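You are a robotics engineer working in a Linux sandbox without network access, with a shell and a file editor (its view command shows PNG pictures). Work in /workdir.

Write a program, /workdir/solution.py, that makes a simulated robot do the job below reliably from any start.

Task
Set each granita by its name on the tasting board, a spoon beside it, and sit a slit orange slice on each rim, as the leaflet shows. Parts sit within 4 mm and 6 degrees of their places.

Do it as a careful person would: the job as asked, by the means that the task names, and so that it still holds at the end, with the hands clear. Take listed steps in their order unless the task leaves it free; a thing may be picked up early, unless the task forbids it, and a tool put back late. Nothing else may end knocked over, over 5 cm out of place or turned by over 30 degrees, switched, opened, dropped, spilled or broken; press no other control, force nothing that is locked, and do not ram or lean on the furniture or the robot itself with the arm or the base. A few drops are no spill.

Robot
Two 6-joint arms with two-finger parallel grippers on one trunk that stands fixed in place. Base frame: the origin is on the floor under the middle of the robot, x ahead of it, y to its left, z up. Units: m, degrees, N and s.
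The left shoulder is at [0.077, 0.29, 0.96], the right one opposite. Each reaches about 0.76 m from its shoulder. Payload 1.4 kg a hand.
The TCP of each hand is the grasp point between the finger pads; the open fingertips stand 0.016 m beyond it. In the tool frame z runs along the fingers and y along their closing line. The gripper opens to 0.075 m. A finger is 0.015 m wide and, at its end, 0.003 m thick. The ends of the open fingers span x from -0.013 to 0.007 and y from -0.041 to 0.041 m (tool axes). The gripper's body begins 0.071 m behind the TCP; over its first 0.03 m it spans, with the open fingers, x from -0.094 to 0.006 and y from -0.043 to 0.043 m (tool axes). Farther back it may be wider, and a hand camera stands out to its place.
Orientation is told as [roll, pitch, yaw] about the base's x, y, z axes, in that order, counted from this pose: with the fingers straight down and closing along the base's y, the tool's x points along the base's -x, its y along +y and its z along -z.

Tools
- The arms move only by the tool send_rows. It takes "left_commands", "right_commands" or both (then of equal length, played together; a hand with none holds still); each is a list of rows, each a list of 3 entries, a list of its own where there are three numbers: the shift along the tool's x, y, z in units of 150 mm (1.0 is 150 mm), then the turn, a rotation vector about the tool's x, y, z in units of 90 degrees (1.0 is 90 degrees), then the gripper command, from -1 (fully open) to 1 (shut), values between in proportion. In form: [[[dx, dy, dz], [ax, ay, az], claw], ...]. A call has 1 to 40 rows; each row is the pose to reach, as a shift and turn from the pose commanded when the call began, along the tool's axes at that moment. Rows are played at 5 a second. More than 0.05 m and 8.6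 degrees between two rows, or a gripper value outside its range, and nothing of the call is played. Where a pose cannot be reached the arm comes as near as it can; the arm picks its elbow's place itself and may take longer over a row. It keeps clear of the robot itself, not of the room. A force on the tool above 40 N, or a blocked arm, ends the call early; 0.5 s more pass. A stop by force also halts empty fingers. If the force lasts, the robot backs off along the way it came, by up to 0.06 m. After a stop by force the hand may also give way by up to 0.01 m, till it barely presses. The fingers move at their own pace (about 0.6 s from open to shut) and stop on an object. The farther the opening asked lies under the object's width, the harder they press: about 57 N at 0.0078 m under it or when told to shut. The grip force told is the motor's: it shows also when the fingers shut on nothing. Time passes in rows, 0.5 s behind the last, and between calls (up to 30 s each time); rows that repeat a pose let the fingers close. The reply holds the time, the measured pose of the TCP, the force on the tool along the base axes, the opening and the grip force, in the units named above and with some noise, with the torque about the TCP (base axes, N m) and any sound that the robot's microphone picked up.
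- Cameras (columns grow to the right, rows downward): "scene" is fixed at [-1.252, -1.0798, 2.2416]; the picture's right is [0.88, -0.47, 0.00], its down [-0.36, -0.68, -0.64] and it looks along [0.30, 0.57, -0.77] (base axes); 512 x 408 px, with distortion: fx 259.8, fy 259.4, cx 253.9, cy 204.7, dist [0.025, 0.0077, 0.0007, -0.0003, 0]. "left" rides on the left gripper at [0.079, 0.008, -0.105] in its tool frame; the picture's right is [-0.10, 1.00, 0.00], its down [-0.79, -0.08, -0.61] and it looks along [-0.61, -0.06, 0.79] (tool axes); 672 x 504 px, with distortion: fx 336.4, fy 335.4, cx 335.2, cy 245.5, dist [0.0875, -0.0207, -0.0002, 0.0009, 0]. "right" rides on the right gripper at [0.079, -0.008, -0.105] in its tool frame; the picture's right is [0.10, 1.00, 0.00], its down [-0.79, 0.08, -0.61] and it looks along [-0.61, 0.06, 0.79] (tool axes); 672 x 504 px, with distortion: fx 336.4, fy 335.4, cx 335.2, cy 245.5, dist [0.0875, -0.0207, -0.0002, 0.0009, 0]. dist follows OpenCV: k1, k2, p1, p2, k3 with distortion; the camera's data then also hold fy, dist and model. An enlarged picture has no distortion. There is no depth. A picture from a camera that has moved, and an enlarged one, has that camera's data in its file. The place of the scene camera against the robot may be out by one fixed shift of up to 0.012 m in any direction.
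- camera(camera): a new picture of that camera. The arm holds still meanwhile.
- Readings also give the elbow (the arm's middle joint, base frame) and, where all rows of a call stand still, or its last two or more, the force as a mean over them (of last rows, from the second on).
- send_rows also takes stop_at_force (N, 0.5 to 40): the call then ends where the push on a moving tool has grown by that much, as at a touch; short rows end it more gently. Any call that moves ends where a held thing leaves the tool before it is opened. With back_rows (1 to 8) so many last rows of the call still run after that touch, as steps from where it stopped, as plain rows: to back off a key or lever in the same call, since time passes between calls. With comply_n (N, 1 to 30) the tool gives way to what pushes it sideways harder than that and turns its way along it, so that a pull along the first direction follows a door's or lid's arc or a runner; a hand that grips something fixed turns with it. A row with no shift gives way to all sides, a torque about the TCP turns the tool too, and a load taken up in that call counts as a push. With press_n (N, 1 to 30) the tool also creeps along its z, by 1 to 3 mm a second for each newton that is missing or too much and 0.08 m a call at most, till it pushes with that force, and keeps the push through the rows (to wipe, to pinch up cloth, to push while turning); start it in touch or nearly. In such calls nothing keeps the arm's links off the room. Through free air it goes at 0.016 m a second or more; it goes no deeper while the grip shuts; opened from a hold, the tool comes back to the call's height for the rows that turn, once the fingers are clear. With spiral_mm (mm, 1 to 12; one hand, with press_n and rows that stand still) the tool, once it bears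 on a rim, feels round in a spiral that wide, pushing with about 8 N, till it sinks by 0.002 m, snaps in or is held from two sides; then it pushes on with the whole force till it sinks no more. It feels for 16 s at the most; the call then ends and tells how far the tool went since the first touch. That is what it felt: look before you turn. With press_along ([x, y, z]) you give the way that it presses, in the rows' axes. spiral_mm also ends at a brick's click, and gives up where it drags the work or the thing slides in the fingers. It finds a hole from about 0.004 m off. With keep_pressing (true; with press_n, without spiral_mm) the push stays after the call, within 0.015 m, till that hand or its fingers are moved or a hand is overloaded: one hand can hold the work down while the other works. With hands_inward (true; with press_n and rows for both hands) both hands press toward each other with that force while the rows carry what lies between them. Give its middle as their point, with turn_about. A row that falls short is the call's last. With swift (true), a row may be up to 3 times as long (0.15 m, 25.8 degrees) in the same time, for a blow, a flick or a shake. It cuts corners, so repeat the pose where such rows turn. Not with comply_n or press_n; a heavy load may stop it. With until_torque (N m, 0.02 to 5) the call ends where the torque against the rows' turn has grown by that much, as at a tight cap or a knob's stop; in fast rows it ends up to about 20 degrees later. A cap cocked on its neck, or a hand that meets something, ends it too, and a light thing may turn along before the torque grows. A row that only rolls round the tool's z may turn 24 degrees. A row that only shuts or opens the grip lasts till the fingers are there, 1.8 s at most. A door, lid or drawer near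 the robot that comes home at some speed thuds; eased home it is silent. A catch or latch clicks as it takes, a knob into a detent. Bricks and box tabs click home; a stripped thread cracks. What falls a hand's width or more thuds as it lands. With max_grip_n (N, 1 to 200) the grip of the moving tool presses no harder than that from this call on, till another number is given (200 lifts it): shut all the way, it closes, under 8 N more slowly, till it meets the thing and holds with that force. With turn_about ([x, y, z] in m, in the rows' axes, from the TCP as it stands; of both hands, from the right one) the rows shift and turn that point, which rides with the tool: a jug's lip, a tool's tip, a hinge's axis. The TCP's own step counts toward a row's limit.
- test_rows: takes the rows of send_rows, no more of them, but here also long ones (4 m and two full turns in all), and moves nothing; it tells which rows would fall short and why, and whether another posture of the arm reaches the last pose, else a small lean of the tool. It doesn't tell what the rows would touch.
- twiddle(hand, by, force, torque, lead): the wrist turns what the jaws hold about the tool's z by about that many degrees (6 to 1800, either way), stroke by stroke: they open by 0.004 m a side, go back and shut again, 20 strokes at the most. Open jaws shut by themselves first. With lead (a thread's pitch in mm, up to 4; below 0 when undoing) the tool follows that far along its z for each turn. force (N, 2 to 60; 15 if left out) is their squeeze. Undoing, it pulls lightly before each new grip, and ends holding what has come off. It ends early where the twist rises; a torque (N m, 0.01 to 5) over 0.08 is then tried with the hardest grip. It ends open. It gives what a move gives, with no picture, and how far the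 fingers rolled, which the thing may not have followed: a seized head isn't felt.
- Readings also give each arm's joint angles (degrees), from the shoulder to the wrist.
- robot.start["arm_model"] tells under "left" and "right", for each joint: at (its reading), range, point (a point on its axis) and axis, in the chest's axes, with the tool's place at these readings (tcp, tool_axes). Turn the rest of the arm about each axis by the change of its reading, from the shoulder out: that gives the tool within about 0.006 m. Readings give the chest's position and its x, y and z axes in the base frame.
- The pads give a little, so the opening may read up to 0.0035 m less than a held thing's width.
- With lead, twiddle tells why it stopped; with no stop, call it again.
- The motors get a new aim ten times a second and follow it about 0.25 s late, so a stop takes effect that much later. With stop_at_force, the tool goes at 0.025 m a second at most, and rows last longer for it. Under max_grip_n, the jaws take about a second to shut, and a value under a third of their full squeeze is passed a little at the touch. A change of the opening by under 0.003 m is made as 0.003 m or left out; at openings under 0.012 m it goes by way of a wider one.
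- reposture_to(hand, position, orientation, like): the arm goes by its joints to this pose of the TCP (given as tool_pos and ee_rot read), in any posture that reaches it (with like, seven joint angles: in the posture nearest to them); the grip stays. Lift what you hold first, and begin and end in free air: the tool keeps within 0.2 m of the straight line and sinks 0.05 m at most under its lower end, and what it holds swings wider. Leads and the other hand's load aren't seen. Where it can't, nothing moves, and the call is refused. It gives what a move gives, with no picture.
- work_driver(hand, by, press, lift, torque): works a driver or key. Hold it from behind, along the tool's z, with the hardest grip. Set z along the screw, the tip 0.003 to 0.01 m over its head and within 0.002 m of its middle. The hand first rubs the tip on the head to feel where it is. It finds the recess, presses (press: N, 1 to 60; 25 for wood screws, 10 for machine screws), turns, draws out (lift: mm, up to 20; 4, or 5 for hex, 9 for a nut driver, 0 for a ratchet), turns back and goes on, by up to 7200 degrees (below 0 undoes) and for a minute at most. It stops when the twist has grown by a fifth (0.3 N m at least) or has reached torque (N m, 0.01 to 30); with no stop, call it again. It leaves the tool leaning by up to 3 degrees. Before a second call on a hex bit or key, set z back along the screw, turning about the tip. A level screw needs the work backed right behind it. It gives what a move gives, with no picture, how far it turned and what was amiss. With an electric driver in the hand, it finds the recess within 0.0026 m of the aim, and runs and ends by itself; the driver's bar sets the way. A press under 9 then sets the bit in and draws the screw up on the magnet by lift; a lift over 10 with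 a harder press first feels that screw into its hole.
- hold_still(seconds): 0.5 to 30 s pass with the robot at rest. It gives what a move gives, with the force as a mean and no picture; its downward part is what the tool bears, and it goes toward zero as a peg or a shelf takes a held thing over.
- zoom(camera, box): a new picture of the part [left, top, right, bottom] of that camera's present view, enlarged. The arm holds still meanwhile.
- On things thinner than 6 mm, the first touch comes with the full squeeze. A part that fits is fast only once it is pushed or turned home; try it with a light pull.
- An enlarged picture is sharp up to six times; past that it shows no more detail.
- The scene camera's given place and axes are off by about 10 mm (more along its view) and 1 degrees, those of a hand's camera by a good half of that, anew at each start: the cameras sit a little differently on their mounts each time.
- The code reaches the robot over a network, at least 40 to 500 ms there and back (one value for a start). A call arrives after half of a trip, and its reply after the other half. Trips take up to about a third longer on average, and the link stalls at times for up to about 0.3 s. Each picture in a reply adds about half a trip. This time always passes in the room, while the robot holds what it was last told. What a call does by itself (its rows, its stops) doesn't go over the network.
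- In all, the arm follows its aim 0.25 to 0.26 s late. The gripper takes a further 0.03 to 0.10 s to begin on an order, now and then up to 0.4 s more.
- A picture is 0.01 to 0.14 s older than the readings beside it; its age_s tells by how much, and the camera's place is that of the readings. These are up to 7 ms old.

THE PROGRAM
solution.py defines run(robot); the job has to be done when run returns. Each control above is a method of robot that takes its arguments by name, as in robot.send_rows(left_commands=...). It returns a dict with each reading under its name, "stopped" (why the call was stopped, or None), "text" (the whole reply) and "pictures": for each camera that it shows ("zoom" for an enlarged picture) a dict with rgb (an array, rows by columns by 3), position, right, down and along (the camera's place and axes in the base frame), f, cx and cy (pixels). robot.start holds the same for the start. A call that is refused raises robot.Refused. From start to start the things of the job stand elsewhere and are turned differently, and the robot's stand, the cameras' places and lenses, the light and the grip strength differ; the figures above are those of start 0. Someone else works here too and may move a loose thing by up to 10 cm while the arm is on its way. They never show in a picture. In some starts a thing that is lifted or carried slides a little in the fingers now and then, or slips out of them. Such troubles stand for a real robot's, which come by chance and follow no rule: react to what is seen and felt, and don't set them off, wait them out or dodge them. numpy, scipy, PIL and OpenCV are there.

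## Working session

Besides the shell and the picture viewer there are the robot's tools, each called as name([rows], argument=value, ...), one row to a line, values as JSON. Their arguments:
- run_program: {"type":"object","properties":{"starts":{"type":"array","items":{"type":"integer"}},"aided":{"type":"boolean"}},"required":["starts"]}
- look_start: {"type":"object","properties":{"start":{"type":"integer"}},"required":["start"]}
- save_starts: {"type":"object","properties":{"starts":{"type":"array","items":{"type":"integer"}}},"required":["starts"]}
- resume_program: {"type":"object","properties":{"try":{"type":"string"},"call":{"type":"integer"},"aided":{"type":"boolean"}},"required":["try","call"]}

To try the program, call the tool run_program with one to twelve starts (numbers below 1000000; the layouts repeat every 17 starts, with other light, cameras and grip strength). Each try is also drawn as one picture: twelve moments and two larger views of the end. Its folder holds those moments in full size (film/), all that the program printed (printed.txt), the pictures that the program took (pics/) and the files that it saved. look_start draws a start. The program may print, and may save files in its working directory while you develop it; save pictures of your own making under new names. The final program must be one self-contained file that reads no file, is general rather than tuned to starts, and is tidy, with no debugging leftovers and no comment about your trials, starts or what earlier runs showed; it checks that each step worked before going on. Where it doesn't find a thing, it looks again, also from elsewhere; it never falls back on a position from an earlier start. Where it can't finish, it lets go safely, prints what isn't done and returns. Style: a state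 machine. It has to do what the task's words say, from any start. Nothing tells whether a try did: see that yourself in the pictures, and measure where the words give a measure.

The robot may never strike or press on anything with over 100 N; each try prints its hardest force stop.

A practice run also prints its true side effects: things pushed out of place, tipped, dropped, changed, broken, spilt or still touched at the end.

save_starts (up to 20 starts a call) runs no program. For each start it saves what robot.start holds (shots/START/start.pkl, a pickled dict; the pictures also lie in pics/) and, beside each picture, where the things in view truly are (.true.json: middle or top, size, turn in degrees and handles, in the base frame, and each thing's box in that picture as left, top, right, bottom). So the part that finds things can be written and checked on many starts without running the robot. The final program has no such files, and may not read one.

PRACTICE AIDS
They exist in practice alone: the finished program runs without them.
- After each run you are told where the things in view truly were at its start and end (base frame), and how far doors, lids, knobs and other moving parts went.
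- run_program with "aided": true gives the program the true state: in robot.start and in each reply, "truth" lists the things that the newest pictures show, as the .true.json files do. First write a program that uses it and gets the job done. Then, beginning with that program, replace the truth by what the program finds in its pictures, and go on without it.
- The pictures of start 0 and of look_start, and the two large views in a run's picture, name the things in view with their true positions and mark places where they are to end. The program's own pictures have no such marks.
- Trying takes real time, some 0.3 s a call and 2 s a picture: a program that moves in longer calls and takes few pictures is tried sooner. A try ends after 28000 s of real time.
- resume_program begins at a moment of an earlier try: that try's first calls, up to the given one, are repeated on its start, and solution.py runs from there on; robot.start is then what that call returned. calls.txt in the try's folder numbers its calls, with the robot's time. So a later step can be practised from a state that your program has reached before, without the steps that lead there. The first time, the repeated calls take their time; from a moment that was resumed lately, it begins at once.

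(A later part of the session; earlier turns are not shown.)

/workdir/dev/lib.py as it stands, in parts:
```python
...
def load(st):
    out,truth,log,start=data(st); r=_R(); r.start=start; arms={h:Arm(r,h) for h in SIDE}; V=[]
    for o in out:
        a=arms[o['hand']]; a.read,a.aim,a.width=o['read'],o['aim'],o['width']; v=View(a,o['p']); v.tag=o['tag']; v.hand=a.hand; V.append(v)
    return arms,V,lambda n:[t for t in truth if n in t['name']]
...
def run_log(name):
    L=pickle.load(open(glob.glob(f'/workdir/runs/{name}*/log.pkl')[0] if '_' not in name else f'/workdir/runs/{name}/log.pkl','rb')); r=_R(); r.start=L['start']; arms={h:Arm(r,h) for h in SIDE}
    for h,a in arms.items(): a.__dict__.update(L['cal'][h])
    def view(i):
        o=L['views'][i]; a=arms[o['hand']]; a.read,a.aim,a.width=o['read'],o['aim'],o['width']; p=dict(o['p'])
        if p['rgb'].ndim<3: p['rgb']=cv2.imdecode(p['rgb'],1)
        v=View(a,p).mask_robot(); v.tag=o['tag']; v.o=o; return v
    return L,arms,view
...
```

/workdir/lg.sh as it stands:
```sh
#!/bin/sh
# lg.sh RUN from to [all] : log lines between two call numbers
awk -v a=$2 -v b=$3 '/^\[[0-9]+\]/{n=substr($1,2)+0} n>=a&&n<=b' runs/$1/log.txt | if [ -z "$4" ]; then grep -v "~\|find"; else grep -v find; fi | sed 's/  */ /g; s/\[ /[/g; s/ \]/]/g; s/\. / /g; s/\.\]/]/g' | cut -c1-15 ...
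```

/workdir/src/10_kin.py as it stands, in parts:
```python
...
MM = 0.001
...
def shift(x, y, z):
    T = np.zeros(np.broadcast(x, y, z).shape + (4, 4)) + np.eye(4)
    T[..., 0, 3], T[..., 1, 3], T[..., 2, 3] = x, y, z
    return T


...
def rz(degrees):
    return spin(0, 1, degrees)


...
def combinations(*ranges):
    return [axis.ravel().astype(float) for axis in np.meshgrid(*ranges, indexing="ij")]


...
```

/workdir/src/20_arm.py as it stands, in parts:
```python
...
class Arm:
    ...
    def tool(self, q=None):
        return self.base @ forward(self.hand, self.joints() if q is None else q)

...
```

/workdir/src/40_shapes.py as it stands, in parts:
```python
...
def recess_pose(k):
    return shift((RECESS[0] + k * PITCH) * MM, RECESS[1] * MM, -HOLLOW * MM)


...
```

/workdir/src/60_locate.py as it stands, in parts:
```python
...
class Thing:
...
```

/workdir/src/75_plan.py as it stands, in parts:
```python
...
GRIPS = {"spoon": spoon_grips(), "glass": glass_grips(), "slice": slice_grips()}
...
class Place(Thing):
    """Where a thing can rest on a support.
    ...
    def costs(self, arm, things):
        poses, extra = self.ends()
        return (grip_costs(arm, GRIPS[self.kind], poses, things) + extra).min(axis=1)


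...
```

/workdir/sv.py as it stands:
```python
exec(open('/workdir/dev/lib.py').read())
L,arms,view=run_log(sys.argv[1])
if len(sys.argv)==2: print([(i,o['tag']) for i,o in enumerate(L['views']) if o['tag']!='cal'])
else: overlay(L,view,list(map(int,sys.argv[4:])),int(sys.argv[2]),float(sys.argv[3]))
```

View /workdir/runs/016_start34/film.png

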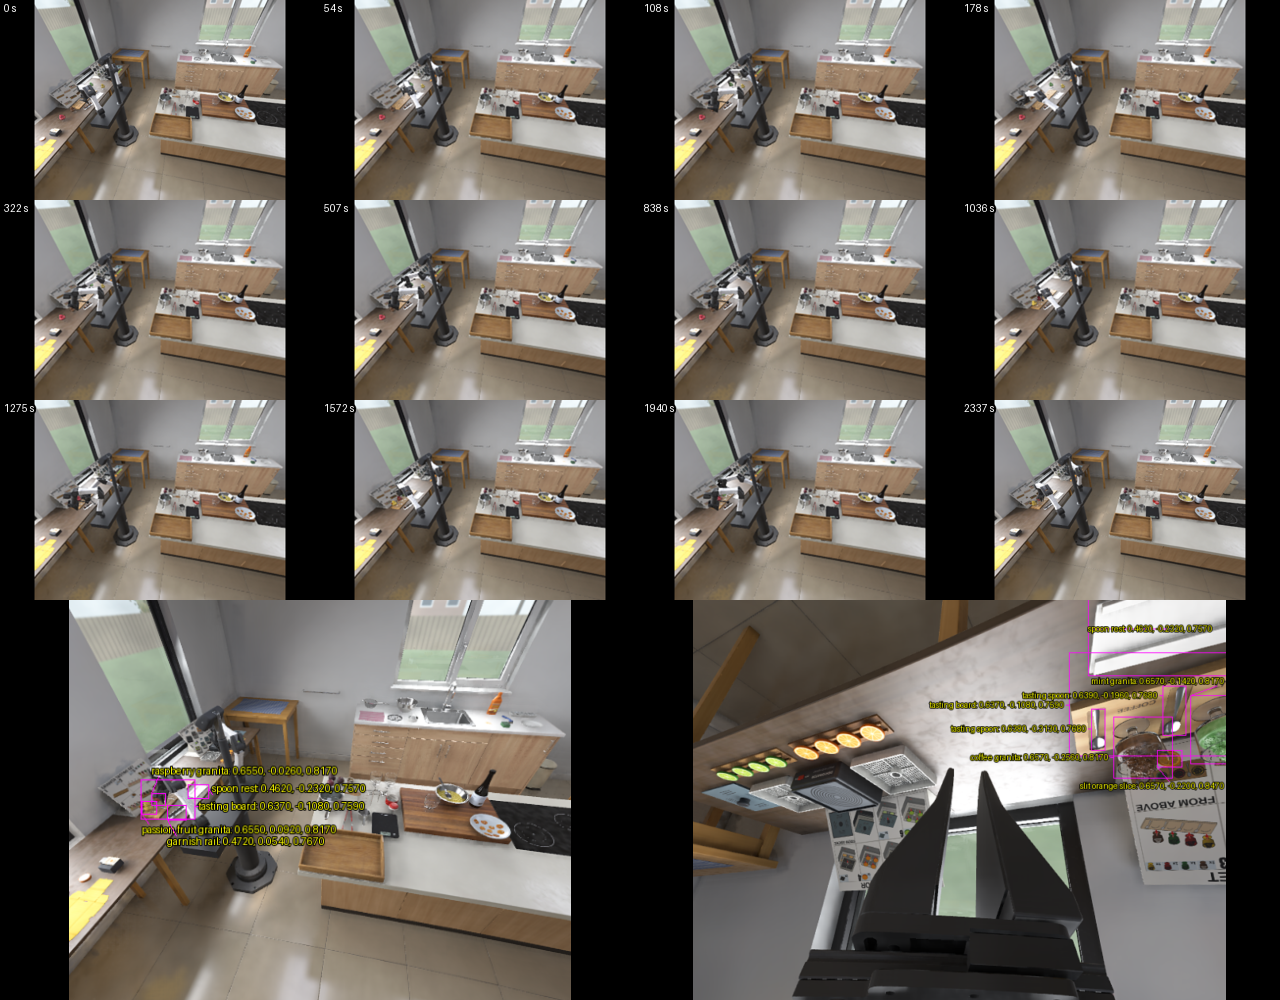

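```bash
cd /workdir && ./lg.sh 016_start34 500 1037 | grep -v "put board\|put glass\|look_in\|grasp\|grip w\|choose\|transfer\|lift" | cut -c1-160; python3 -c "
import json;d=json.load(open('start0/pics/000_scene.json'));print(str(d)[:600])"; ls start0 start0/pics; ls shots/0 shots/0/pics
```

```text
[500] pick slice the passion fruit slice left
[517] put slice
[533] check slice
 inspect slice [126, 127] m0.62 s1.00 [0.1 0.3 -0.3 0.3 2.5 2.3] [-231.9 4.6 79.3] yaw24.5 tilt90.3 roll2.3 | true [-231 3 79] y18 t90
 ==> the passion fruit slice not done
[538] turn slice
[562] check slice
 inspect slice [129, 130] m0.69 s1.00 [0.6 0.2 0 -1.2 -8.4 -2.4] [-233.8 19 79.4] yaw-6.9 tilt89.2 roll0.0 | true [-233 17 79] y173 t90
 ==> the passion fruit slice not done
[567] turn slice
[593] check slice
 inspect slice [132, 133] m0.60 s1.00 [-0.3 0.7 -1.1 1 15.1 1.7] [-234 17.3 80.1] yaw12.7 tilt89.9 roll1.7 | true [-233 15 79] y2 t90
 ==> the passion fruit slice not done
 inspect slice [134, 135] m0.79 s0.90 [-0.1 0.4 0.3 0.9 -0.7 -0.1] [-145.2 -168.8 13] yaw-107.0 tilt90.3 roll-0.8 | true [-143 -170 13] y-107 t90
[605] pick slice the coffee slice right
[621] put slice
[632] check slice
 inspect slice [139, 140] m0.70 s1.00 [-0 0.5 -2.5 -1.4 -2.3 3.3] [122.4 -6.1 79.5] yaw42.7 tilt88.6 roll3.3 | true [123 -7 79] y40 t90
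 ==> the coffee slice not done
[637] turn slice
[660] check slice
 inspect slice [142, 143] m0.66 s1.00 [0.2 0.9 -3.2 0.2 -4.1 -1.6] [112.3 20.4 80.4] yaw-3.4 tilt89.2 roll1.7 | true [113 20 79] y5 t90
 ==> the coffee slice DONE
 inspect slice [144, 145] m0.82 s1.00 [0.2 1.4 -1 0.6 -0.1 1.6] [-109.4 -179.4 14.1] yaw-106.7 tilt88.9 roll0.9 | true [-108 -180 13] y-106 t90
[672] pick slice the raspberry slice left
[691] put slice
[705] check slice
 inspect slice [149, 150] m0.59 s1.00 [1.6 0.4 -1 0.3 3.4 4.4] [-114.9 5.9 79.4] yaw25.4 tilt90.2 roll4.4 | true [-114 5 79] y18 t90
 ==> the raspberry slice not done
 inspect slice [151, 152] m0.60 s1.00 [-0.2 0.2 0.5 -1.5 0.3 0.3] [-114.8 5.3 79.7] yaw25.7 tilt88.6 roll4.7 | true [-114 5 79] y18 t90
[719] pick slice the raspberry slice left
[743] put slice
[763] check slice
 inspect slice [156, 157] m0.62 s1.00 [1.6 0.3 0.3 -0.3 1.1 5.3] [-114.3 4.6 79.3] yaw23.1 tilt89.6 roll5.3 | true [-114 3 79] y19 t90
 ==> the raspberry slice not done
 inspect slice [158, 159] m0.61 s1.00 [-0.5 0.3 0.4 -0.1 -0.1 0.6] [-114.7 4 79.5] yaw23.0 tilt89.5 roll5.8 | true [-114 3 79] y19 t90
[777] pick slice the raspberry slice left
[796] put slice
[809] check slice
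 inspect slice [163, 164] m0.62 s1.00 [0.9 0.2 0.3 -0.1 1.8 4.4] [-115 4.4 79.2] yaw23.8 tilt89.8 roll4.4 | true [-114 2 79] y20 t90
 ==> the raspberry slice not done
[815] turn slice
[837] check slice
 inspect slice [166, 167] m0.65 s1.00 [0 -0 -0.7 1 3.2 -3] [-118 18.7 79.2] yaw4.0 tilt90.6 roll1.4 | true [-118 18 79] y9 t90
 ==> the raspberry slice DONE
 inspect slice [168, 169] m0.66 s1.00 [0.3 -0.1 0.1 -0.9 -1.3 -0.4] [-233.7 17.3 80] yaw11.4 tilt89.1 roll1.2 | true [-234 15 79] y4 t90
[849] pick slice the mint slice left
[884] put slice
[903] check slice
 inspect slice [173, 174] m0.73 s1.00 [-0.8 1.3 0.4 -0.5 2 1.7] [1.8 -1.1 80.3] yaw32.0 tilt89.5 roll1.7 | true [2 -1 79] y-143 t90
 ==> the mint slice not done
[910] turn slice
[930] check slice
 inspect slice [176, 177] m0.68 s1.00 [1.7 -1.1 -2.9 -0.2 -9.5 -0.7] [-2.3 21.1 79.2] yaw-9.0 tilt89.6 roll1.1 | true [-2 20 79] y-3 t90
 ==> the mint slice not done
[936] turn slice
[956] check slice
 inspect slice [179, 180] m0.68 s1.00 [-1 0 -1.1 0.1 1.1 -0.2] [-3.2 17.9 79.2] yaw-0.9 tilt89.6 roll1.0 | true [-2 17 79] y-1 t90
 ==> the mint slice DONE
 inspect slice [181, 182] m0.82 s1.00 [-0.5 1.6 -1.2 0.4 -0.2 1.3] [-213.8 -148.8 14.3] yaw-106.2 tilt89.1 roll0.6 | true [-213 -151 13] y74 t90
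[968] pick slice the passion fruit slice left
[986] put slice
[1005] check slice
 inspect slice [186, 187] m0.65 s1.00 [1.1 -0 0.1 1.5 3.8 2.3] [-230.9 4.6 79] yaw25.8 tilt91.4 roll2.3 | true [-230 2 79] y18 t90
 ==> the passion fruit slice not done
[1010] turn slice
[1030] check slice
 inspect slice [189, 190] m0.22 s1.00 [-0.8 2.9 -5 3.1 2.5 0.6] [-235.7 23.6 81.9] yaw4.3 tilt94.2 roll3.0 | true [-233 22 80] y-24 t90
 inspect slice [189, 190, 191] m0.14 s1.00 [-1 0.2 -2 9.6 1.5 -0] [-235.7 20.8 79.2] yaw3.4 tilt100.8 roll2.4 | true [-233 22 80] y-24 t90
!!! Setback('a slice is not where it was expected')
 ==> the passion fruit slice not done
[1037] recover slice
[1037] take_stock slice
 fitted board [194, 202, 201, 196] m0.59 s0.64 [0.4 0.4 -0.1 0.2 -0 -0] 
 inspect slice [208, 209] m0.25 s1.00 [-4 -3.7 6.3 -7.8 14.3 0.2] [-227.3 40.1 63.8] yaw104.9 tilt74.7 roll-3.0 | true [-231 36 79] y-35 t91
 inspect slice [208, 209, 210] m0.19 s1.00 [-0.9 -2.2 7.2 -3 -3.8 -0] [-226.7 43.2 65.3] yaw87.1 tilt79.1 roll0.3 | true [-231 36 79] y-35 t91
 inspect slice [211, 212] m0.15 s1.00 [-1 -0.5 -0.6 9 -0.5 0] [-139.3 -73.3 -15.7] yaw-179.5 tilt87.8 roll-0.3 | true [-175 -161 33] y-62 t90
 inspect slice [211, 212, 213] m0.11 s1.00 [-1.7 -0.8 0.3 4.2 -0.2 0.2] [-138.6 -72.3 -15.8] yaw-179.2 tilt82.9 roll-0.1 | true [-175 -161 33] y-62 t9
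 inspect slice [214, 215] m0.19 s1.00 [0.1 0.1 -0.9 11.4 0.9 0.2] [-28 -73.7 -16.3] yaw179.9 tilt89.8 roll0.3 | true [1 3 80] y19 t90
 inspect slice [214, 215, 216] m0.15 s1.00 [0.9 -0 -0 5.6 0.4 -0.2] [-28.8 -72.9 -16.2] yaw179.4 tilt84.0 roll-0.0 | true [1 3 80] y19 t90
 inspect slice [217, 218] m0.26 s1.00 [0.7 -2.8 0.8 -4.6 2.4 0] [-50.5 117.7 67.2] yaw-72.2 tilt44.0 roll41.9 | true [-2 17 79] y1 t90
 inspect slice [217, 218, 219] m0.18 s1.00 [1 -2.8 0.6 -4.8 2.4 0] [-50.4 117.4 67.3] yaw-72.2 tilt43.9 roll41.9 | true [-2 17 79] y1 t90
 known {'spoon': 4, 'glass': 4, 'slice': 3, 'rail': 1, 'rest': 1} cpu20
{'position': [-1.252, -1.0798, 2.2416], 'right': [0.8837, -0.4681, 0.0], 'down': [-0.3591, -0.6779, -0.6415], 'along': [0.3003, 0.5669, -0.7671], 'f': 259.8, 'cx': 253.9, 'cy': 204.7, 'fy': 259.4, 'dist': [0.025, 0.0077, 0.0007, -0.0003, 0], 'model': 'radial', 'age_s': 0.026}
start0:
pics

start0/pics:
000_left.json
000_left.png
000_right.json
000_right.png
000_scene.json
000_scene.png
shots/0:
pics
start.pkl

shots/0/pics:
000_left.json
000_left.png
000_left.true.json
000_right.json
000_right.png
000_right.true.json
000_scene.json
000_scene.png
000_scene.true.json
```

```bash
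cd /workdir && for s in 35 37; do echo == $s; ./lg.sh 016_start$s 480 1300 | grep "check slice" -A1 | grep inspect | sed 's/inspect slice//' | cut -c1-140; done; python3 - <<'E'
import json,glob
for s in range(17):
    T={}
    for f in glob.glob(f'/workdir/shots/{s}/pics/*.true.json'):
        d=json.load(open(f))
        d=d if isinstance(d,list) else d.get('things',d)
        for t in d: T[(t['name'],tuple(t['centre']))]=t
    b=[t for t in T.values() if 'board' in t['name'] and 'tasting' in t['name']]
    r=[t for t in T.values() if 'rail' in t['name']]
    print(s,[(t['centre'][:2],t['yaw']) for t in b+r])
print(list(T.values())[:2])
print([t for t in T.values() if 'slit' in t['name']][:1])
E
```

```text
== 35
  [125, 126] m0.67 s1.00 [-0.2 1.7 -0.3 0.7 -5.4 0] [-234.4 17.7 80.7] yaw174.6 tilt90.7 roll-0.0 | true [-233 19.6 79] y169 t90
  [128, 129] m0.64 s1.00 [1.9 0.6 2.5 -0.5 -3.3 0] [-236.3 18.7 81.3] yaw173.7 tilt90.2 roll-0.0 | true [-235.8 21.1 79] y-5 t90
  [135, 136] m0.64 s1.00 [0.1 1.2 -1.2 2.4 -5.4 -0.5] [-118.7 16.8 80.2] yaw174.6 tilt92.4 roll-0.6 | true [-116.4 18.3 79] y179 t90
  [138, 139] m0.64 s1.00 [1.7 0.4 -1.8 -3.8 5.7 -2.3] [-120.4 13.9 80.7] yaw-177.7 tilt88.7 roll-2.8 | true [-118.6 14.8 79] y1 t90
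  [141, 142] m0.67 s1.00 [0.5 -0.3 -2.9 3.6 1.3 -0.2] [-121.1 13.6 80.3] yaw179.6 tilt92.4 roll-3.0 | true [-118.6 14.8 79] y0 t90
  [143, 144] m0.67 s1.00 [0.7 -0.1 0.3 0.6 -0.5 0] [-237 19.1 81.1] yaw173.2 tilt90.8 roll0.0 | true [-235.8 21.1 79] y-5 t90
  [151, 152] m0.64 s1.00 [0.1 0.8 1.9 3.6 -7.3 -2.1] [-2.7 19.9 79.8] yaw172.8 tilt93.5 roll-2.3 | true [-0.3 20.5 79] y-12 t90
  [154, 155] m0.63 s1.00 [1.1 0.1 0.8 -4 3.2 0] [-3.8 17.4 79.8] yaw-179.1 tilt89.6 roll-2.2 | true [-2.5 17 79] y-140 t90
  [186, 187] m0.63 s1.00 [0.1 0.9 -2.3 4.8 -6.7 -2] [-118.7 15.7 79.9] yaw173.4 tilt94.7 roll-2.3 | true [-117.8 16.9 79] y-3 t90
  [193, 194] m0.65 s1.00 [-0.5 1.4 -1 1.7 -4.4 -0.5] [-118.1 17 80.4] yaw175.6 tilt91.7 roll-0.6 | true [-117.1 17.6 79] y-177 t90
  [200, 201] m0.62 s1.00 [0.3 0.1 -2.3 2.8 -2.7 -5.4] [113.1 15.7 79.1] yaw177.4 tilt92.7 roll-5.4 | true [113.4 15 79] y2 t90
== 37
  [198, 199] m0.66 s1.00 [-1.9 0.4 -2.4 -0.1 -1.2 4.6] [-232.5 0.8 79.4] yaw28.8 tilt89.9 roll4.6 | true [-231.2 2.1 79] y24 t90
  [205, 206] m0.60 s1.00 [-2.1 0.1 2.9 -4.4 0.1 -1.1] [-114 -3.8 79.1] yaw30.1 tilt85.6 roll-1.1 | true [-113.3 -2.1 79] y41 t90
  [212, 213] m0.66 s1.00 [-2.7 0.3 -0.1 -0.6 -1 1.5] [-232.1 -1.5 79.3] yaw29.0 tilt89.4 roll1.5 | true [-230.3 0.1 79] y27 t90
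  [215, 216] m0.55 s1.00 [2.6 -1.5 -5.4 1.1 0.5 0.1] [-235.4 22.2 77.9] yaw0.1 tilt90.4 roll1.6 | true [-234.2 21.3 79] y6 t90
  [218, 219] m0.56 s1.00 [1.4 -0.1 -4.6 -1.1 -1.5 1.9] [-234.4 24.9 77.9] yaw1.6 tilt89.4 roll3.5 | true [-233.1 24.2 79] y-15 t89
  [220, 221] m0.60 s1.00 [-0.6 -0.1 0.2 1.2 1.4 -0.6] [-114.5 -4.3 79.1] yaw31.5 tilt86.8 roll-1.8 | true [-113.3 -2.1 79] y44 t90
  [223, 224] m0.65 s1.00 [2.9 1.7 -3.5 5.1 0.2 4.3] [-118.5 20.4 80.5] yaw-1.3 tilt91.9 roll2.5 | true [-117.1 21.2 79] y3 t90
  [230, 231] m0.65 s1.00 [2.2 -1.1 -0.8 -1.4 -1.5 0.4] [128.2 -8.6 77.9] yaw50.5 tilt88.6 roll0.4 | true [128.6 -10.7 79] y-136 t90
0 [([0.637, -0.107], -90.0), ([0.472, 0.054], -106.0)]
1 [([0.469, -0.211], -134.0), ([0.412, 0.008], -148.0)]
2 [([0.629, -0.065], -89.0), ([0.508, 0.106], -93.0)]
3 [([0.688, -0.113], -87.0), ([0.483, -0.016], -94.0)]
4 [([0.64, -0.105], -90.0), ([0.467, 0.022], -95.0)]
5 [([0.643, -0.163], -89.0), ([0.485, -0.037], -74.0)]
6 [([0.643, -0.071], -89.0), ([0.502, 0.03], -111.0)]
7 [([0.645, -0.056], -90.0), ([0.468, 0.087], -65.0)]
8 [([0.648, -0.105], -89.0), ([0.49, 0.054], -126.0)]
9 [([0.638, -0.062], -88.0), ([0.484, 0.021], -89.0)]
10 [([0.692, 0.011], -90.0), ([0.51, 0.097], -114.0)]
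11 [([0.687, -0.001], -90.0), ([0.521, 0.087], -72.0)]
12 [([0.63, -0.07], -90.0), ([0.461, 0.009], -92.0)]
13 [([0.636, -0.057], -89.0), ([0.5, 0.049], -75.0)]
14 [([0.64, -0.145], -87.0), ([0.501, 0.004], -97.0)]
15 [([0.69, -0.01], -91.0)]
16 [([0.638, -0.062], -89.0), ([0.485, 0.093], -66.0)]
[{'name': 'tasting board', 'centre': [0.638, -0.062, 0.759], 'size': [0.49, 0.15, 0.018], 'yaw': -89.0, 'tilt': 0, 'foot_top_z': [0.75, 0.768], 'box': [-6, 287, 363, 370]}, {'name': 'tasting spoon', 'centre': [0.478, -0.193, 0.768], 'size': [0.118, 0.025, 0.01], 'yaw': 176.0, 'tilt': 2, 'foot_top_z': [0.761, 0.775], 'box': [17, 210, 72, 292]}]
[{'name': 'slit orange slice', 'centre': [0.463, 0.141, 0.781], 'size': [0.032, 0.032, 0.003], 'yaw': 114.0, 'tilt': 90, 'foot_top_z': [0.765, 0.797], 'box': [320, 233, 334, 260]}]
```

```bash
cd /workdir && ./lg.sh 016_start37 313 530 all | cut -c1-170; cat dev/res.py
```

```text
[313] choose spoon
 MOVED passion fruit granita [37 -58 0]
 inspect glass [75, 76] m0.47 s0.95 [-0.3 2.5 0.4 0.3 -0.3 -0] [338.7 -221.7 35.3] yaw86.9 tilt0.2 | true [398.7 -188.1 35] y-19 t0
 inspect glass [75, 76, 77] m0.36 s0.97 [-0.1 2.3 0.4 0.4 -0.4 -0] [338.9 -221.6 35.3] yaw86.9 tilt0.3 | true [398.7 -188.1 35] y-19 t0
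!!! Setback('a glass is not where it was expected')
[321] recover glass
[321] take_stock glass
 fitted board [80, 87, 83, 90] m0.85 s0.71 [0.4 -0.5 -0.4 0 0 -0] 
 inspect rail [94, 95] m0.79 s0.95 [-1 -0.9 -2.2 0.2 0.2 -0.1] [-106.3 -199.1 -0.6] yaw173.3 tilt0.4 | true [-107.6 -199.6 -1] y-7 t0
 known {'spoon': 4, 'glass': 4, 'rail': 1, 'rest': 1, 'slice': 4} cpu17
[361] choose glass
 inspect glass [96, 97] m0.69 s1.00 [-0.4 1.7 1.4 0.4 0.1 -0] [398.6 -187.7 35.8] yaw86.9 tilt0.2 | true [398.7 -188.1 35] y-19 t0
[367] pick glass the passion fruit glass right
 ~ grasp [-1 3.1 -1.5] > [-0.6 0.1 -0.4] [-0.3 -0.1 -0.8] 1
 grasp glass [98] m0.48 s0.45 [-1 1.3 1.3 0.1 0.1 0] [397.2 -187.9 37.2] yaw62.9 tilt0.2 | true [398.7 -188.1 35] y-19 t0
 ~ grasp [-1.3 -0.4 -4.3] > [-0.5 0.4 0] [0.2 0.1 0] 1
 ~ grasp [2.7 -0.3 6.2] > [4 -0.2 6] [-0.3 -0.9 0.7] 7
 grip w0.0 f25.2
!!! Setback('the fingers missed a glass')
[384] recover glass
 MOVED passion fruit granita [-4 -7 0]
 ~ let_go [-3.6 0.7 -5.7] > [0 0.8 -0.5] [0.1 0.2 0.1] 1
[388] take_stock glass
 fitted board [108, 103, 102, 111] m0.86 s0.69 [0.1 -0.6 -0 0 0.1 -0.1] 
 inspect rail [115, 116] m0.25 s0.91 [0.4 -9.1 0.1 0.1 -0 0.4] [-17 -473 -0.3] yaw87.0 tilt0.1 | true [-107.6 -199.6 -1] y-7 t0
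 inspect rail [115, 116, 117] m0.18 s0.93 [0.7 -0.4 1.1 -0 -0 0.5] [-25.8 -472.2 0.7] yaw87.2 tilt0.1 | true [-107.6 -199.6 -1] y-7 t0
 inspect rail [118, 119] m0.16 s0.91 [6.6 0.1 -0.2 -0.1 -0.1 -0.2] [-72.6 -461 -1.6] yaw86.8 tilt0.2 | true [-107.6 -199.6 -1] y-7 t0
 inspect rail [118, 119, 120] m0.20 s0.92 [-1.7 -6.7 -1.2 0 -0 -0.4] [-66.2 -469.7 -2.6] yaw86.6 tilt0.3 | true [-107.6 -199.6 -1] y-7 t0
 inspect rail [121, 122] m0.73 s0.89 [0.1 -1.2 -0.5 0 -0.3 0.2] [-107.6 -199.1 0.3] yaw173.4 tilt0.5 | true [-107.6 -199.6 -1] y-7 t0
 known {'spoon': 4, 'glass': 4, 'rail': 1, 'rest': 1, 'slice': 4} cpu17
[443] choose glass
 inspect glass [123, 124] m0.71 s1.00 [-0.7 1.9 1.8 0.2 0.2 -0] [405.7 -191.2 36.1] yaw86.9 tilt0.2 | true [405.5 -192.5 35] y-19 t0
[447] pick glass the passion fruit glass right
 ~ grasp [-2.4 -0.3 -3.9] > [-0.7 -0.6 -1.8] [-0.1 0.1 -0.3] 2
 grasp glass [125] m0.58 s0.45 [-1.9 0.7 1 -0 0.1 -0] [404.2 -192.5 37.1] yaw62.9 tilt0.3 | true [405.5 -192.5 35] y-19 t0
 ~ grasp [0.2 -0.8 0.1] > [0.2 -0.8 0.1] [0.1 0.3 -0.1] 0
 ~ grasp [2.2 0.5 6.8] > [2.3 -0.3 6.3] [-0.5 -1.6 -0.1] 7
 grip w0.0 f32.7
!!! Setback('the fingers missed a glass')
[464] recover glass
 ~ let_go [-0.9 0 -4.5] > [-0.1 0.5 -0.1] [0.3 -0.2 0] 1
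[468] take_stock glass
 fitted board [135, 130, 138, 126] m0.80 s0.70 [1.1 -0.1 -0.4 0 -0.1 -0.1] 
 known {'spoon': 4, 'glass': 3, 'rail': 1, 'rest': 1, 'slice': 4} cpu19
[504] choose glass
 inspect glass [142, 143] m0.70 s1.00 [-1.8 1.4 1.3 0.3 0.5 -0] [405.7 -191.7 35.9] yaw86.9 tilt0.2 | true [405.5 -192.5 35] y-19 t0
[509] pick glass the passion fruit glass right
 ~ grasp [-0.5 -1.1 -2.6] > [-0.4 0.9 -1.6] [0.3 0.3 0.4] 1
 grasp glass [144] m0.46 s0.45 [-1.1 0.1 0.2 0.1 -0.1 0] [405.1 -192.8 36.1] yaw62.9 tilt0.1 | true [405.5 -192.5 35] y-19 t0
 ~ grasp [-0.3 0.6 -0.5] > [-0.3 0.6 -0.5] [0.1 0.1 0.1] 0
 ~ grasp [-0.5 -1.7 0.4] > [-0.2 -0.3 -0.5] [0.3 0 0.4] 6
 grip w3.8 f29.5
[524] lift glass
 ~ lift [-4 1.6 -4.7] > [-0.1 0.2 -0.7] [0 -0.4 0] 1
 look_in_hand glass [145] m0.41 s0.53 [5.9 1.7 -1 0.1 1.1 0] [406.4 -185.2 61.7] yaw63.1 tilt0.4 | true [408.1 -181.6 59] y-4 t3
[527] transfer glass
[528] put glass
 ~ put [-0.5 -1.4 -2.2] > [0.5 -0.7 -1.1] [0.1 0.1 0.1] 2
 look_in_hand glass [146] m0.51 s0.51 [2.6 2.2 -2.7 1.9 -2.8 0] [-197.5 18.6 58.9] yaw128.2 tilt3.4 | true [-200.3 19.5 59] y62 t3
 put board [146] m0.00 s0.00 [0 0 0 0 0 0] 
 ~ seat [-1.1 0.2 -6.2] > [-0.3 0.2 -0.1] [-0.3 0.5 0] 3
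 ~ seat [-0.4 0.1 1.6] > [-0 0.2 -0.1] [0 -0.4 0.1] 2
 ~ seat [0.5 -0.8 0.3] > [0.5 -0.8 0.3] [-0 -0.4 -0] 0
 ~ let_go [-0.7 -0.3 -3.5] > [1.4 0.2 2.2] [0.2 -0.2 0.1] 1
exec(open('/workdir/dev/lib.py').read())
np.set_printoptions(precision=1)
for run in sys.argv[1:]:
    L,arms,view=run_log(run); B=L['board']; out=[]
    free={i:(f,k) for f in L['fits'] for k,i in enumerate(f['views'])}
    for i,o in enumerate(L['views']):
        v=fitview(L,view,*free[i]) if i in free else view(i)
        pl=lambda x,view:inv(view.camera(x[:6]))@B@twist([*x[6:9],0,0,0])
        f=snap(board_edges,pl,[v],[.3,.4,.4,.6,.5,.5,1,1,1],scatters=(1,.3,.1,0))
        if f.match>.6 and f.seen>.2:
            C=B@inv(pl(f.x,v)); pts=carry(B,hollow_rims()[:,0]); c=pts[v.at(pts)[1]].mean(0)
            w=([m['weight'] for m in L['moves'] if m['call']<=o['call'] and m['hand']==o['hand']]+[0])[-2:][0]
            out.append(dict(i=i,hand=o['hand'],read=v.read,lag=v.lag,C=C,fit=f,c=c,w=w,tag=o['tag'],d=(carry(v.camera()@inv(C),c)-c)/MM))
    pickle.dump([dict(o,fit=tuple(o['fit'])) for o in out],open(f'dev/res_{run}.pkl','wb'))
    for h in SIDE:
        print(run,h,{k:np.round(L['cal'][h][k],2) for k in('offset','gain','droop')})
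        for name,sel in (('survey',lambda o:'survey' in o['tag']),('inspect',lambda o:o['tag'][:3] in('che','cho','tak')),('put',lambda o:o['tag'][:3]=='put' and o['w']<1),('load',lambda o:o['w']>1)):
            d=np.array([o['d'] for o in out if o['hand']==h and sel(o)])
            if len(d): print('   ',name,len(d),d.mean(0),d.std(0))
```

```bash
cd /workdir && python3 sv.py 016_start37 2 0.9 98 125 145 146; python3 - <<'E'
exec(open('/workdir/dev/lib.py').read())
L,arms,view=run_log('016_start37')
a=arms['right']
for m in L['moves']:
    if 372<=m['call']<=384 or 452<=m['call']<=464 or 512<=m['call']<=526:
        T=a.tool(m['after']); print(m['call'],m['n'],m['goal'],m['after']-m['goal'],T[:3,3]/MM, 'tilt %.0f'%np.degrees(np.arccos(-T[2,2])))
E
```

```text
373 4 [-19.15  35.75 128.99 -59.15  -5.76   2.77] [-0.01  0.35  0.02  0.29 -0.22 -0.11] [ 538.63 -488.09  846.59] tilt 74
374 2 [-19.16  35.59 129.   -58.86  -5.75   2.65] [ 0.05  0.01  0.02 -0.   -0.02 -0.03] [ 539.88 -487.35  850.83] tilt 75
375 5 [-19.29  38.27 128.89 -61.58  -5.63   2.8 ] [-0.13 -0.23 -0.05 -1.03  0.42  0.13] [ 542.3  -489.65  845.11] tilt 76
376 2 [-19.42  38.04 128.85 -61.02  -5.21   2.93] [-0.05  0.07 -0.08 -1.58  0.03  0.  ] [ 542.45 -490.08  844.94] tilt 76
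377 2 [-19.46  38.11 128.77 -61.03  -5.18   2.63] [-0.01 -0.03 -0.03 -1.49  0.    0.07] [ 542.61 -489.98  845.05] tilt 76
378 2 [-19.47  38.08 128.73 -60.9   -5.18   2.7 ] [-0.    0.01 -0.12 -1.41 -0.05 -0.04] [ 542.83 -490.24  844.89] tilt 76
379 2 [-19.47  38.09 128.61 -60.72  -5.23   2.47] [-0.05  0.   -0.31 -1.09  0.27  0.01] [ 543.86 -490.16  844.75] tilt 76
380 2 [-19.53  38.09 128.84 -61.11  -4.96   2.65] [ 0.05  0.02 -0.59 -0.68  0.03 -0.02] [ 544.23 -489.84  844.84] tilt 76
381 2 [-19.48  38.11 128.85 -61.17  -4.93   3.03] [-0.02 -0.03 -0.52 -0.65  0.04 -0.04] [ 543.72 -490.08  844.73] tilt 76
382 2 [-19.5   38.07 128.84 -61.07  -4.89   3.  ] [-0.07 -0.05 -0.46 -0.73  0.19  0.04] [ 543.57 -490.11  844.83] tilt 76
452 2 [-20.31  33.86 128.99 -57.56  -4.89   3.22] [-0.03  0.03  0.17 -0.03 -0.12  0.01] [ 536.64 -496.1   859.92] tilt 75
454 4 [-20.41  35.63 129.43 -59.57  -4.58   3.21] [-0.09 -0.16 -0.18  0.61  0.03  0.03] [ 535.81 -495.91  850.86] tilt 75
455 5 [-20.55  38.17 129.32 -62.    -4.45   3.25] [ 0.16 -0.06  0.23 -1.96 -0.19 -0.01] [ 537.98 -495.93  845.52] tilt 77
456 2 [-20.39  38.12 129.55 -62.28  -4.89   3.24] [ 0.07  0.08 -0.04 -1.72 -0.17 -0.01] [ 537.8  -496.54  845.27] tilt 77
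457 2 [-20.32  38.2  129.5  -62.37  -5.06   3.34] [-0.08 -0.02 -0.01 -1.55 -0.03  0.38] [ 537.25 -497.65  845.21] tilt 77
458 2 [-20.41  38.17 129.5  -62.31  -4.83   3.31] [-0.02 -0.01  0.   -1.6  -0.26  0.06] [ 537.29 -497.52  845.19] tilt 77
459 2 [-20.43  38.17 129.5  -62.31  -4.76   3.36] [-0.17  0.    0.   -1.59  0.33 -0.01] [ 537.53 -497.17  845.06] tilt 77
460 2 [-20.59  38.17 129.51 -62.32  -4.43   2.96] [ 0.03 -0.04  0.01 -1.56  0.03  0.01] [ 537.81 -496.6   845.32] tilt 77
461 2 [-20.57  38.13 129.51 -62.24  -4.4    3.19] [ 0.03  0.05 -0.02 -1.66 -0.11  0.03] [ 537.77 -496.79  845.14] tilt 77
462 2 [-20.53  38.17 129.49 -62.3   -4.5    3.22] [-0.01  0.    0.01 -1.6   0.01 -0.04] [ 537.73 -496.78  845.07] tilt 77
512 2 [-20.47  33.57 129.09 -57.2   -4.5    3.15] [-0.15  0.2  -0.08  0.32  0.07  0.13] [ 536.08 -496.86  859.  ] tilt 75
513 2 [-20.62  33.48 129.01 -56.88  -4.06   3.1 ] [ 0.06  0.17  0.04  0.    0.12 -0.02] [ 536.94 -494.97  859.83] tilt 75
515 4 [-20.63  35.92 129.52 -60.12  -4.32   3.09] [ 0.06  0.03  0.02  0.04  0.02 -0.05] [ 535.42 -495.54  849.25] tilt 75
516 5 [-20.76  38.47 129.39 -62.55  -4.19   3.12] [-0.22 -0.12  0.18 -0.14  0.16  0.2 ] [ 533.97 -498.32  838.37] tilt 75
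517 2 [-20.99  38.35 129.58 -62.68  -3.52   3.06] [ 0.07  0.04 -0.1  -0.01 -0.6   0.  ] [ 534.68 -497.96  838.64] tilt 75
518 2 [-20.91  38.39 129.47 -62.52  -3.75   3.06] [-0.06  0.01  0.   -0.19 -0.35 -0.02] [ 534.51 -498.38  838.62] tilt 75
519 2 [-20.97  38.4  129.47 -62.54  -3.59   3.04] [ 0.03  0.04 -0.02 -0.16 -0.52  0.  ] [ 534.67 -498.13  838.42] tilt 75
520 2 [-20.94  38.44 129.45 -62.58  -3.69   3.04] [-0.14 -0.01 -0.02  0.17  0.09  0.01] [ 534.44 -497.83  837.43] tilt 75
521 2 [-21.08  38.43 129.43 -62.53  -3.27   3.05] [-0.02  0.01 -0.02  0.16 -0.26 -0.02] [ 534.49 -497.76  837.31] tilt 75
522 2 [-21.09  38.44 129.41 -62.52  -3.23   3.03] [ 0.04 -0.01  0.    0.15 -0.19  0.01] [ 534.76 -497.16  837.38] tilt 75
525 7 [-21.04  32.96 129.55 -57.36  -3.34   3.03] [ 0.01  0.15  0.41  0.25 -0.03 -0.02] [ 532.62 -495.9   859.68] tilt 74
526 2 [-21.03  33.12 129.96 -58.28  -3.37   3.01] [-0.06  0.05 -0.06  0.04  0.13 -0.09] [ 534.76 -496.83  863.94] tilt 76
```

View /workdir/m.png

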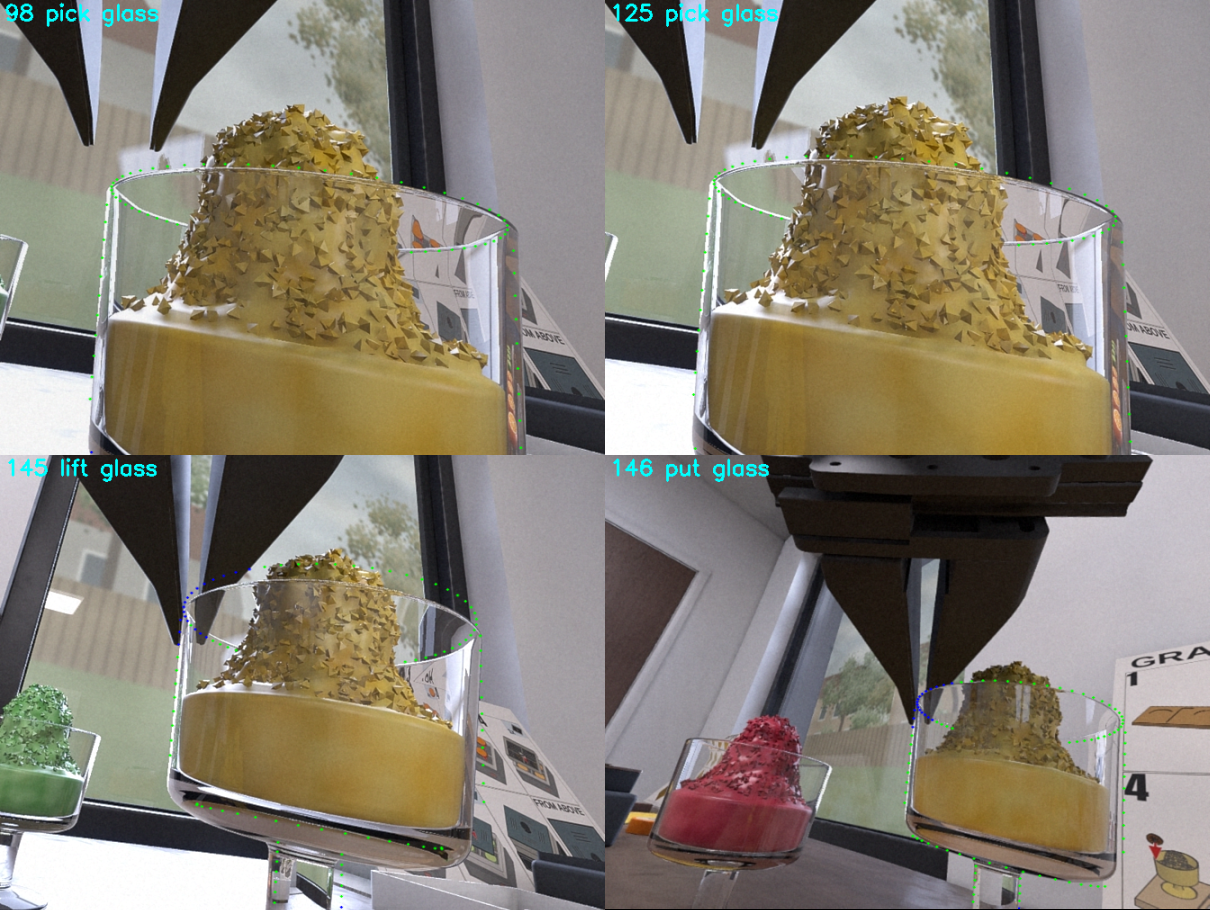

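```bash
cd /workdir && cat dev/fake.py dev/ed.py; python3 - <<'E'
exec(open('/workdir/dev/lib.py').read())
np.set_printoptions(precision=1)
L,arms,view=run_log('016_start37')
g=GRIPS['glass']; side,tilt=combinations((1,-1),range(10,76,5))
print(tilt[:14])
for bx,by,yaw in ((.688,-.113,-87),(.692,.011,-90),(.643,-.163,-89),(.469,-.211,-134)):
    B=Thing('board',shift(bx,by,.768)@rz(yaw)); print(bx,by)
    for k in range(4):
        for h,a in arms.items():
            c=Place('glass',B,recess_pose(k)).costs(a,[B,Thing('backdrop',B.pose),Thing('robot',np.eye(4))])-g.costs/2
            c=c.reshape(2,-1).min(0)
            if np.isfinite(c).any(): print('  ',k,h[0],c)
E
```

```text
# kinematic stand-in: dry-runs planning and routes on the layouts
exec(open('dev/lib.py').read())
LAY=pickle.load(open('dev/layouts.pkl','rb'))
class Fake:
    class Refused(Exception): pass
    def __init__(s,st):
        s.start=pickle.load(open(f'shots/{st}/start.pkl','rb')); s.q={h:Arm(s,h).read for h in SIDE}; s.c={}; s.n=0; s.rows=0; s.p=0; s.w={h:.075 for h in SIDE}
    def rep(s):
        r={'stopped':None};s.n+=1
        for h,q in s.q.items():
            T=forward(h,q);g=SIDE[h]
            r[h+'_joint angles']=[-g*q[0],q[1],0,q[2],q[3],90+g*q[4],g*q[5]];r[h+'_tool_pos']=T[:3,3];r[h+'_ee_rot']=Rotation.from_matrix((T@DOWN)[:3,:3]).as_euler('xyz',degrees=True);r[h+'_gripper_width']=max(.003,s.w[h]);r[h+'_finger_force']=5
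        return r
    def reposture_to(s,hand,position,orientation,like):
        s.q[hand]=inverse(hand,move(position)@rz(orientation[2])@ry(orientation[1])@rx(orientation[0])@DOWN);s.c[hand]=s.q[hand].copy();return s.rep()
    def send_rows(s,left_commands=None,right_commands=None,**k):
        h='left' if left_commands else 'right';rows=left_commands or right_commands;T=forward(h,s.c[h]);last=np.eye(4);s.rows+=len(rows)
        assert len(rows)<=40
        for r in rows:
            v=twist(np.r_[np.array(r[0])*150,np.array(r[1])*90]);d=gap(last,v);assert np.linalg.norm(d[:3])<50 and np.linalg.norm(d[3:])<8.6,d;last=v
            s.c[h]=inverse(h,T@v);a=s.arms[h];c=s.c[h]-(a.aim_for(s.q[h],0)-a.sag-s.q[h]);s.q[h]=np.clip(s.q[h],c-FRICTION,c+FRICTION);s.w[h]=(1-r[2])*.0375
        return s.rep()
def pic(s,box=None): s.robot.p+=1; return s.robot.start['pictures'][s.hand]
Arm.picture=pic
locate=lambda shape,guess,views,*a,**k:(guess,Fit(0,0,.9,.9))
read_names=lambda b,v:list(FLAVOURS)
fit_mount=lambda a,v:None
calibrate=lambda a,v,b:(b,v)
spot_board=lambda v:T[0].pose
def ident(s,v): s.things=T[1:]
Cell.identify=ident
_tr=Cell.travel
def tr(s,arm,q,room=22,but=None,**k):
    t=time.time(); _tr(s,arm,q,room,but,**k)
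    if time.time()-t>3: O.append('slow%.0f'%(time.time()-t))
Cell.travel=tr
_f=Cell.face
def face(s,*a,**k):
    r=_f(s,*a,**k)
    if not r: O.append('noview')
    return r
Cell.face=face
_put=Job.put
def put(s): O.append(s.thing.kind[:2]+(str(s.places.index(s.place)//3) if s.place in s.places else 'b')+s.arm.hand[0]+('%d'%round(bearing(-carry(inv(s.place.support.pose),s.end[:3,3]))) if s.thing.kind=='slice' else '')+'/%d'%np.degrees(np.arccos(-s.arm.tool()[2,2]))); return _put(s)
Job.put=put
PATIENCE=3
for st in map(int,sys.argv[1:]):
    t0=time.time();T=[Thing(*t) for t in LAY[st]];O=[];r=Fake(st);j=Job(r);r.arms={a.hand:a for a in j.arms};j.run()
    print(st,*O,'calls',r.n,'rows',r.rows,'pics',r.p,'%.0fs'%(time.time()-t0),flush=True)
def sub(f,a,b):
    s=open(f).read(); assert s.count(a)==1,(f,a,s.count(a)); open(f,'w').write(s.replace(a,b))
def between(f,a,b,new):
    s=open(f).read(); i=s.index(a); j=s.index(b,i) if b else len(s); open(f,'w').write(s[:i]+new+s[j:])
[10. 15. 20. 25. 30. 35. 40. 45. 50. 55. 60. 65. 70. 75.]
0.688 -0.113
   0 l [inf inf inf inf inf inf inf 8.9 0.  0.  0.  0.  0.  0. ]
   0 r [inf inf inf inf inf inf inf inf inf inf inf inf 5.2 0.8]
   1 l [ inf  inf  inf  inf  inf  inf  inf  inf  inf  inf 10.4  0.2  0.   0. ]
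   1 r [inf inf inf inf inf inf inf inf inf 1.1 0.  0.  0.  0. ]
   2 r [inf inf inf inf inf inf inf 3.2 0.  0.  0.  0.  0.  0. ]
   3 r [inf inf inf inf inf inf inf 0.2 0.  0.  0.  0.  0.  0. ]
0.692 0.011
   0 l [inf inf inf inf inf inf inf 0.1 0.  0.  0.  0.  0.  0. ]
   1 l [inf inf inf inf inf inf inf inf 1.5 0.  0.  0.  0.  0. ]
   2 l [inf inf inf inf inf inf inf inf inf inf inf 0.8 0.  0. ]
   2 r [inf inf inf inf inf inf inf inf inf inf 0.2 0.  0.  0. ]
   3 r [ inf  inf  inf  inf  inf  inf  inf 12.3  0.   0.   0.   0.   0.   0. ]
0.643 -0.163
   0 l [inf inf inf inf inf inf inf  0.  0.  0.  0.  0.  0.  0.]
   0 r [inf inf inf inf inf inf inf inf 3.9 0.  0.  0.  0.  0. ]
   1 l [inf inf inf inf inf inf inf inf inf inf 0.5 0.  0.  0. ]
   1 r [inf inf inf inf inf inf 0.5 0.  0.  0.  0.  0.  0.  0. ]
   2 r [inf inf inf inf 4.4 0.  0.  0.  0.  0.  0.  0.  0.  0. ]
   3 r [inf inf inf inf 1.1 0.  0.  0.  0.  0.  0.  0.  0.  0. ]
0.469 -0.211
   0 l [inf inf inf inf inf inf inf inf 0.4 0.  0.  0.  0.  0. ]
   0 r [inf inf inf inf 0.6 0.  0.  0.  0.  0.  0.  0.  0.  0. ]
   1 l [inf inf inf inf inf inf inf 3.3 0.  0.  0.  0.  0.  0. ]
   1 r [0. 0. 0. 0. 0. 0. 0. 0. 0. 0. 0. 0. 0. 0.]
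   2 l [inf inf inf inf inf inf inf inf 0.5 0.  0.  0.  0.  0. ]
   2 r [0. 0. 0. 0. 0. 0. 0. 0. 0. 0. 0. 0. 0. 0.]
   3 l [inf inf inf inf inf inf inf inf inf inf 0.2 0.  0.  0. ]
   3 r [0.  0.  0.  0.  0.  0.  0.  0.  0.  0.1 0.1 0.2 0.2 0.2]
```

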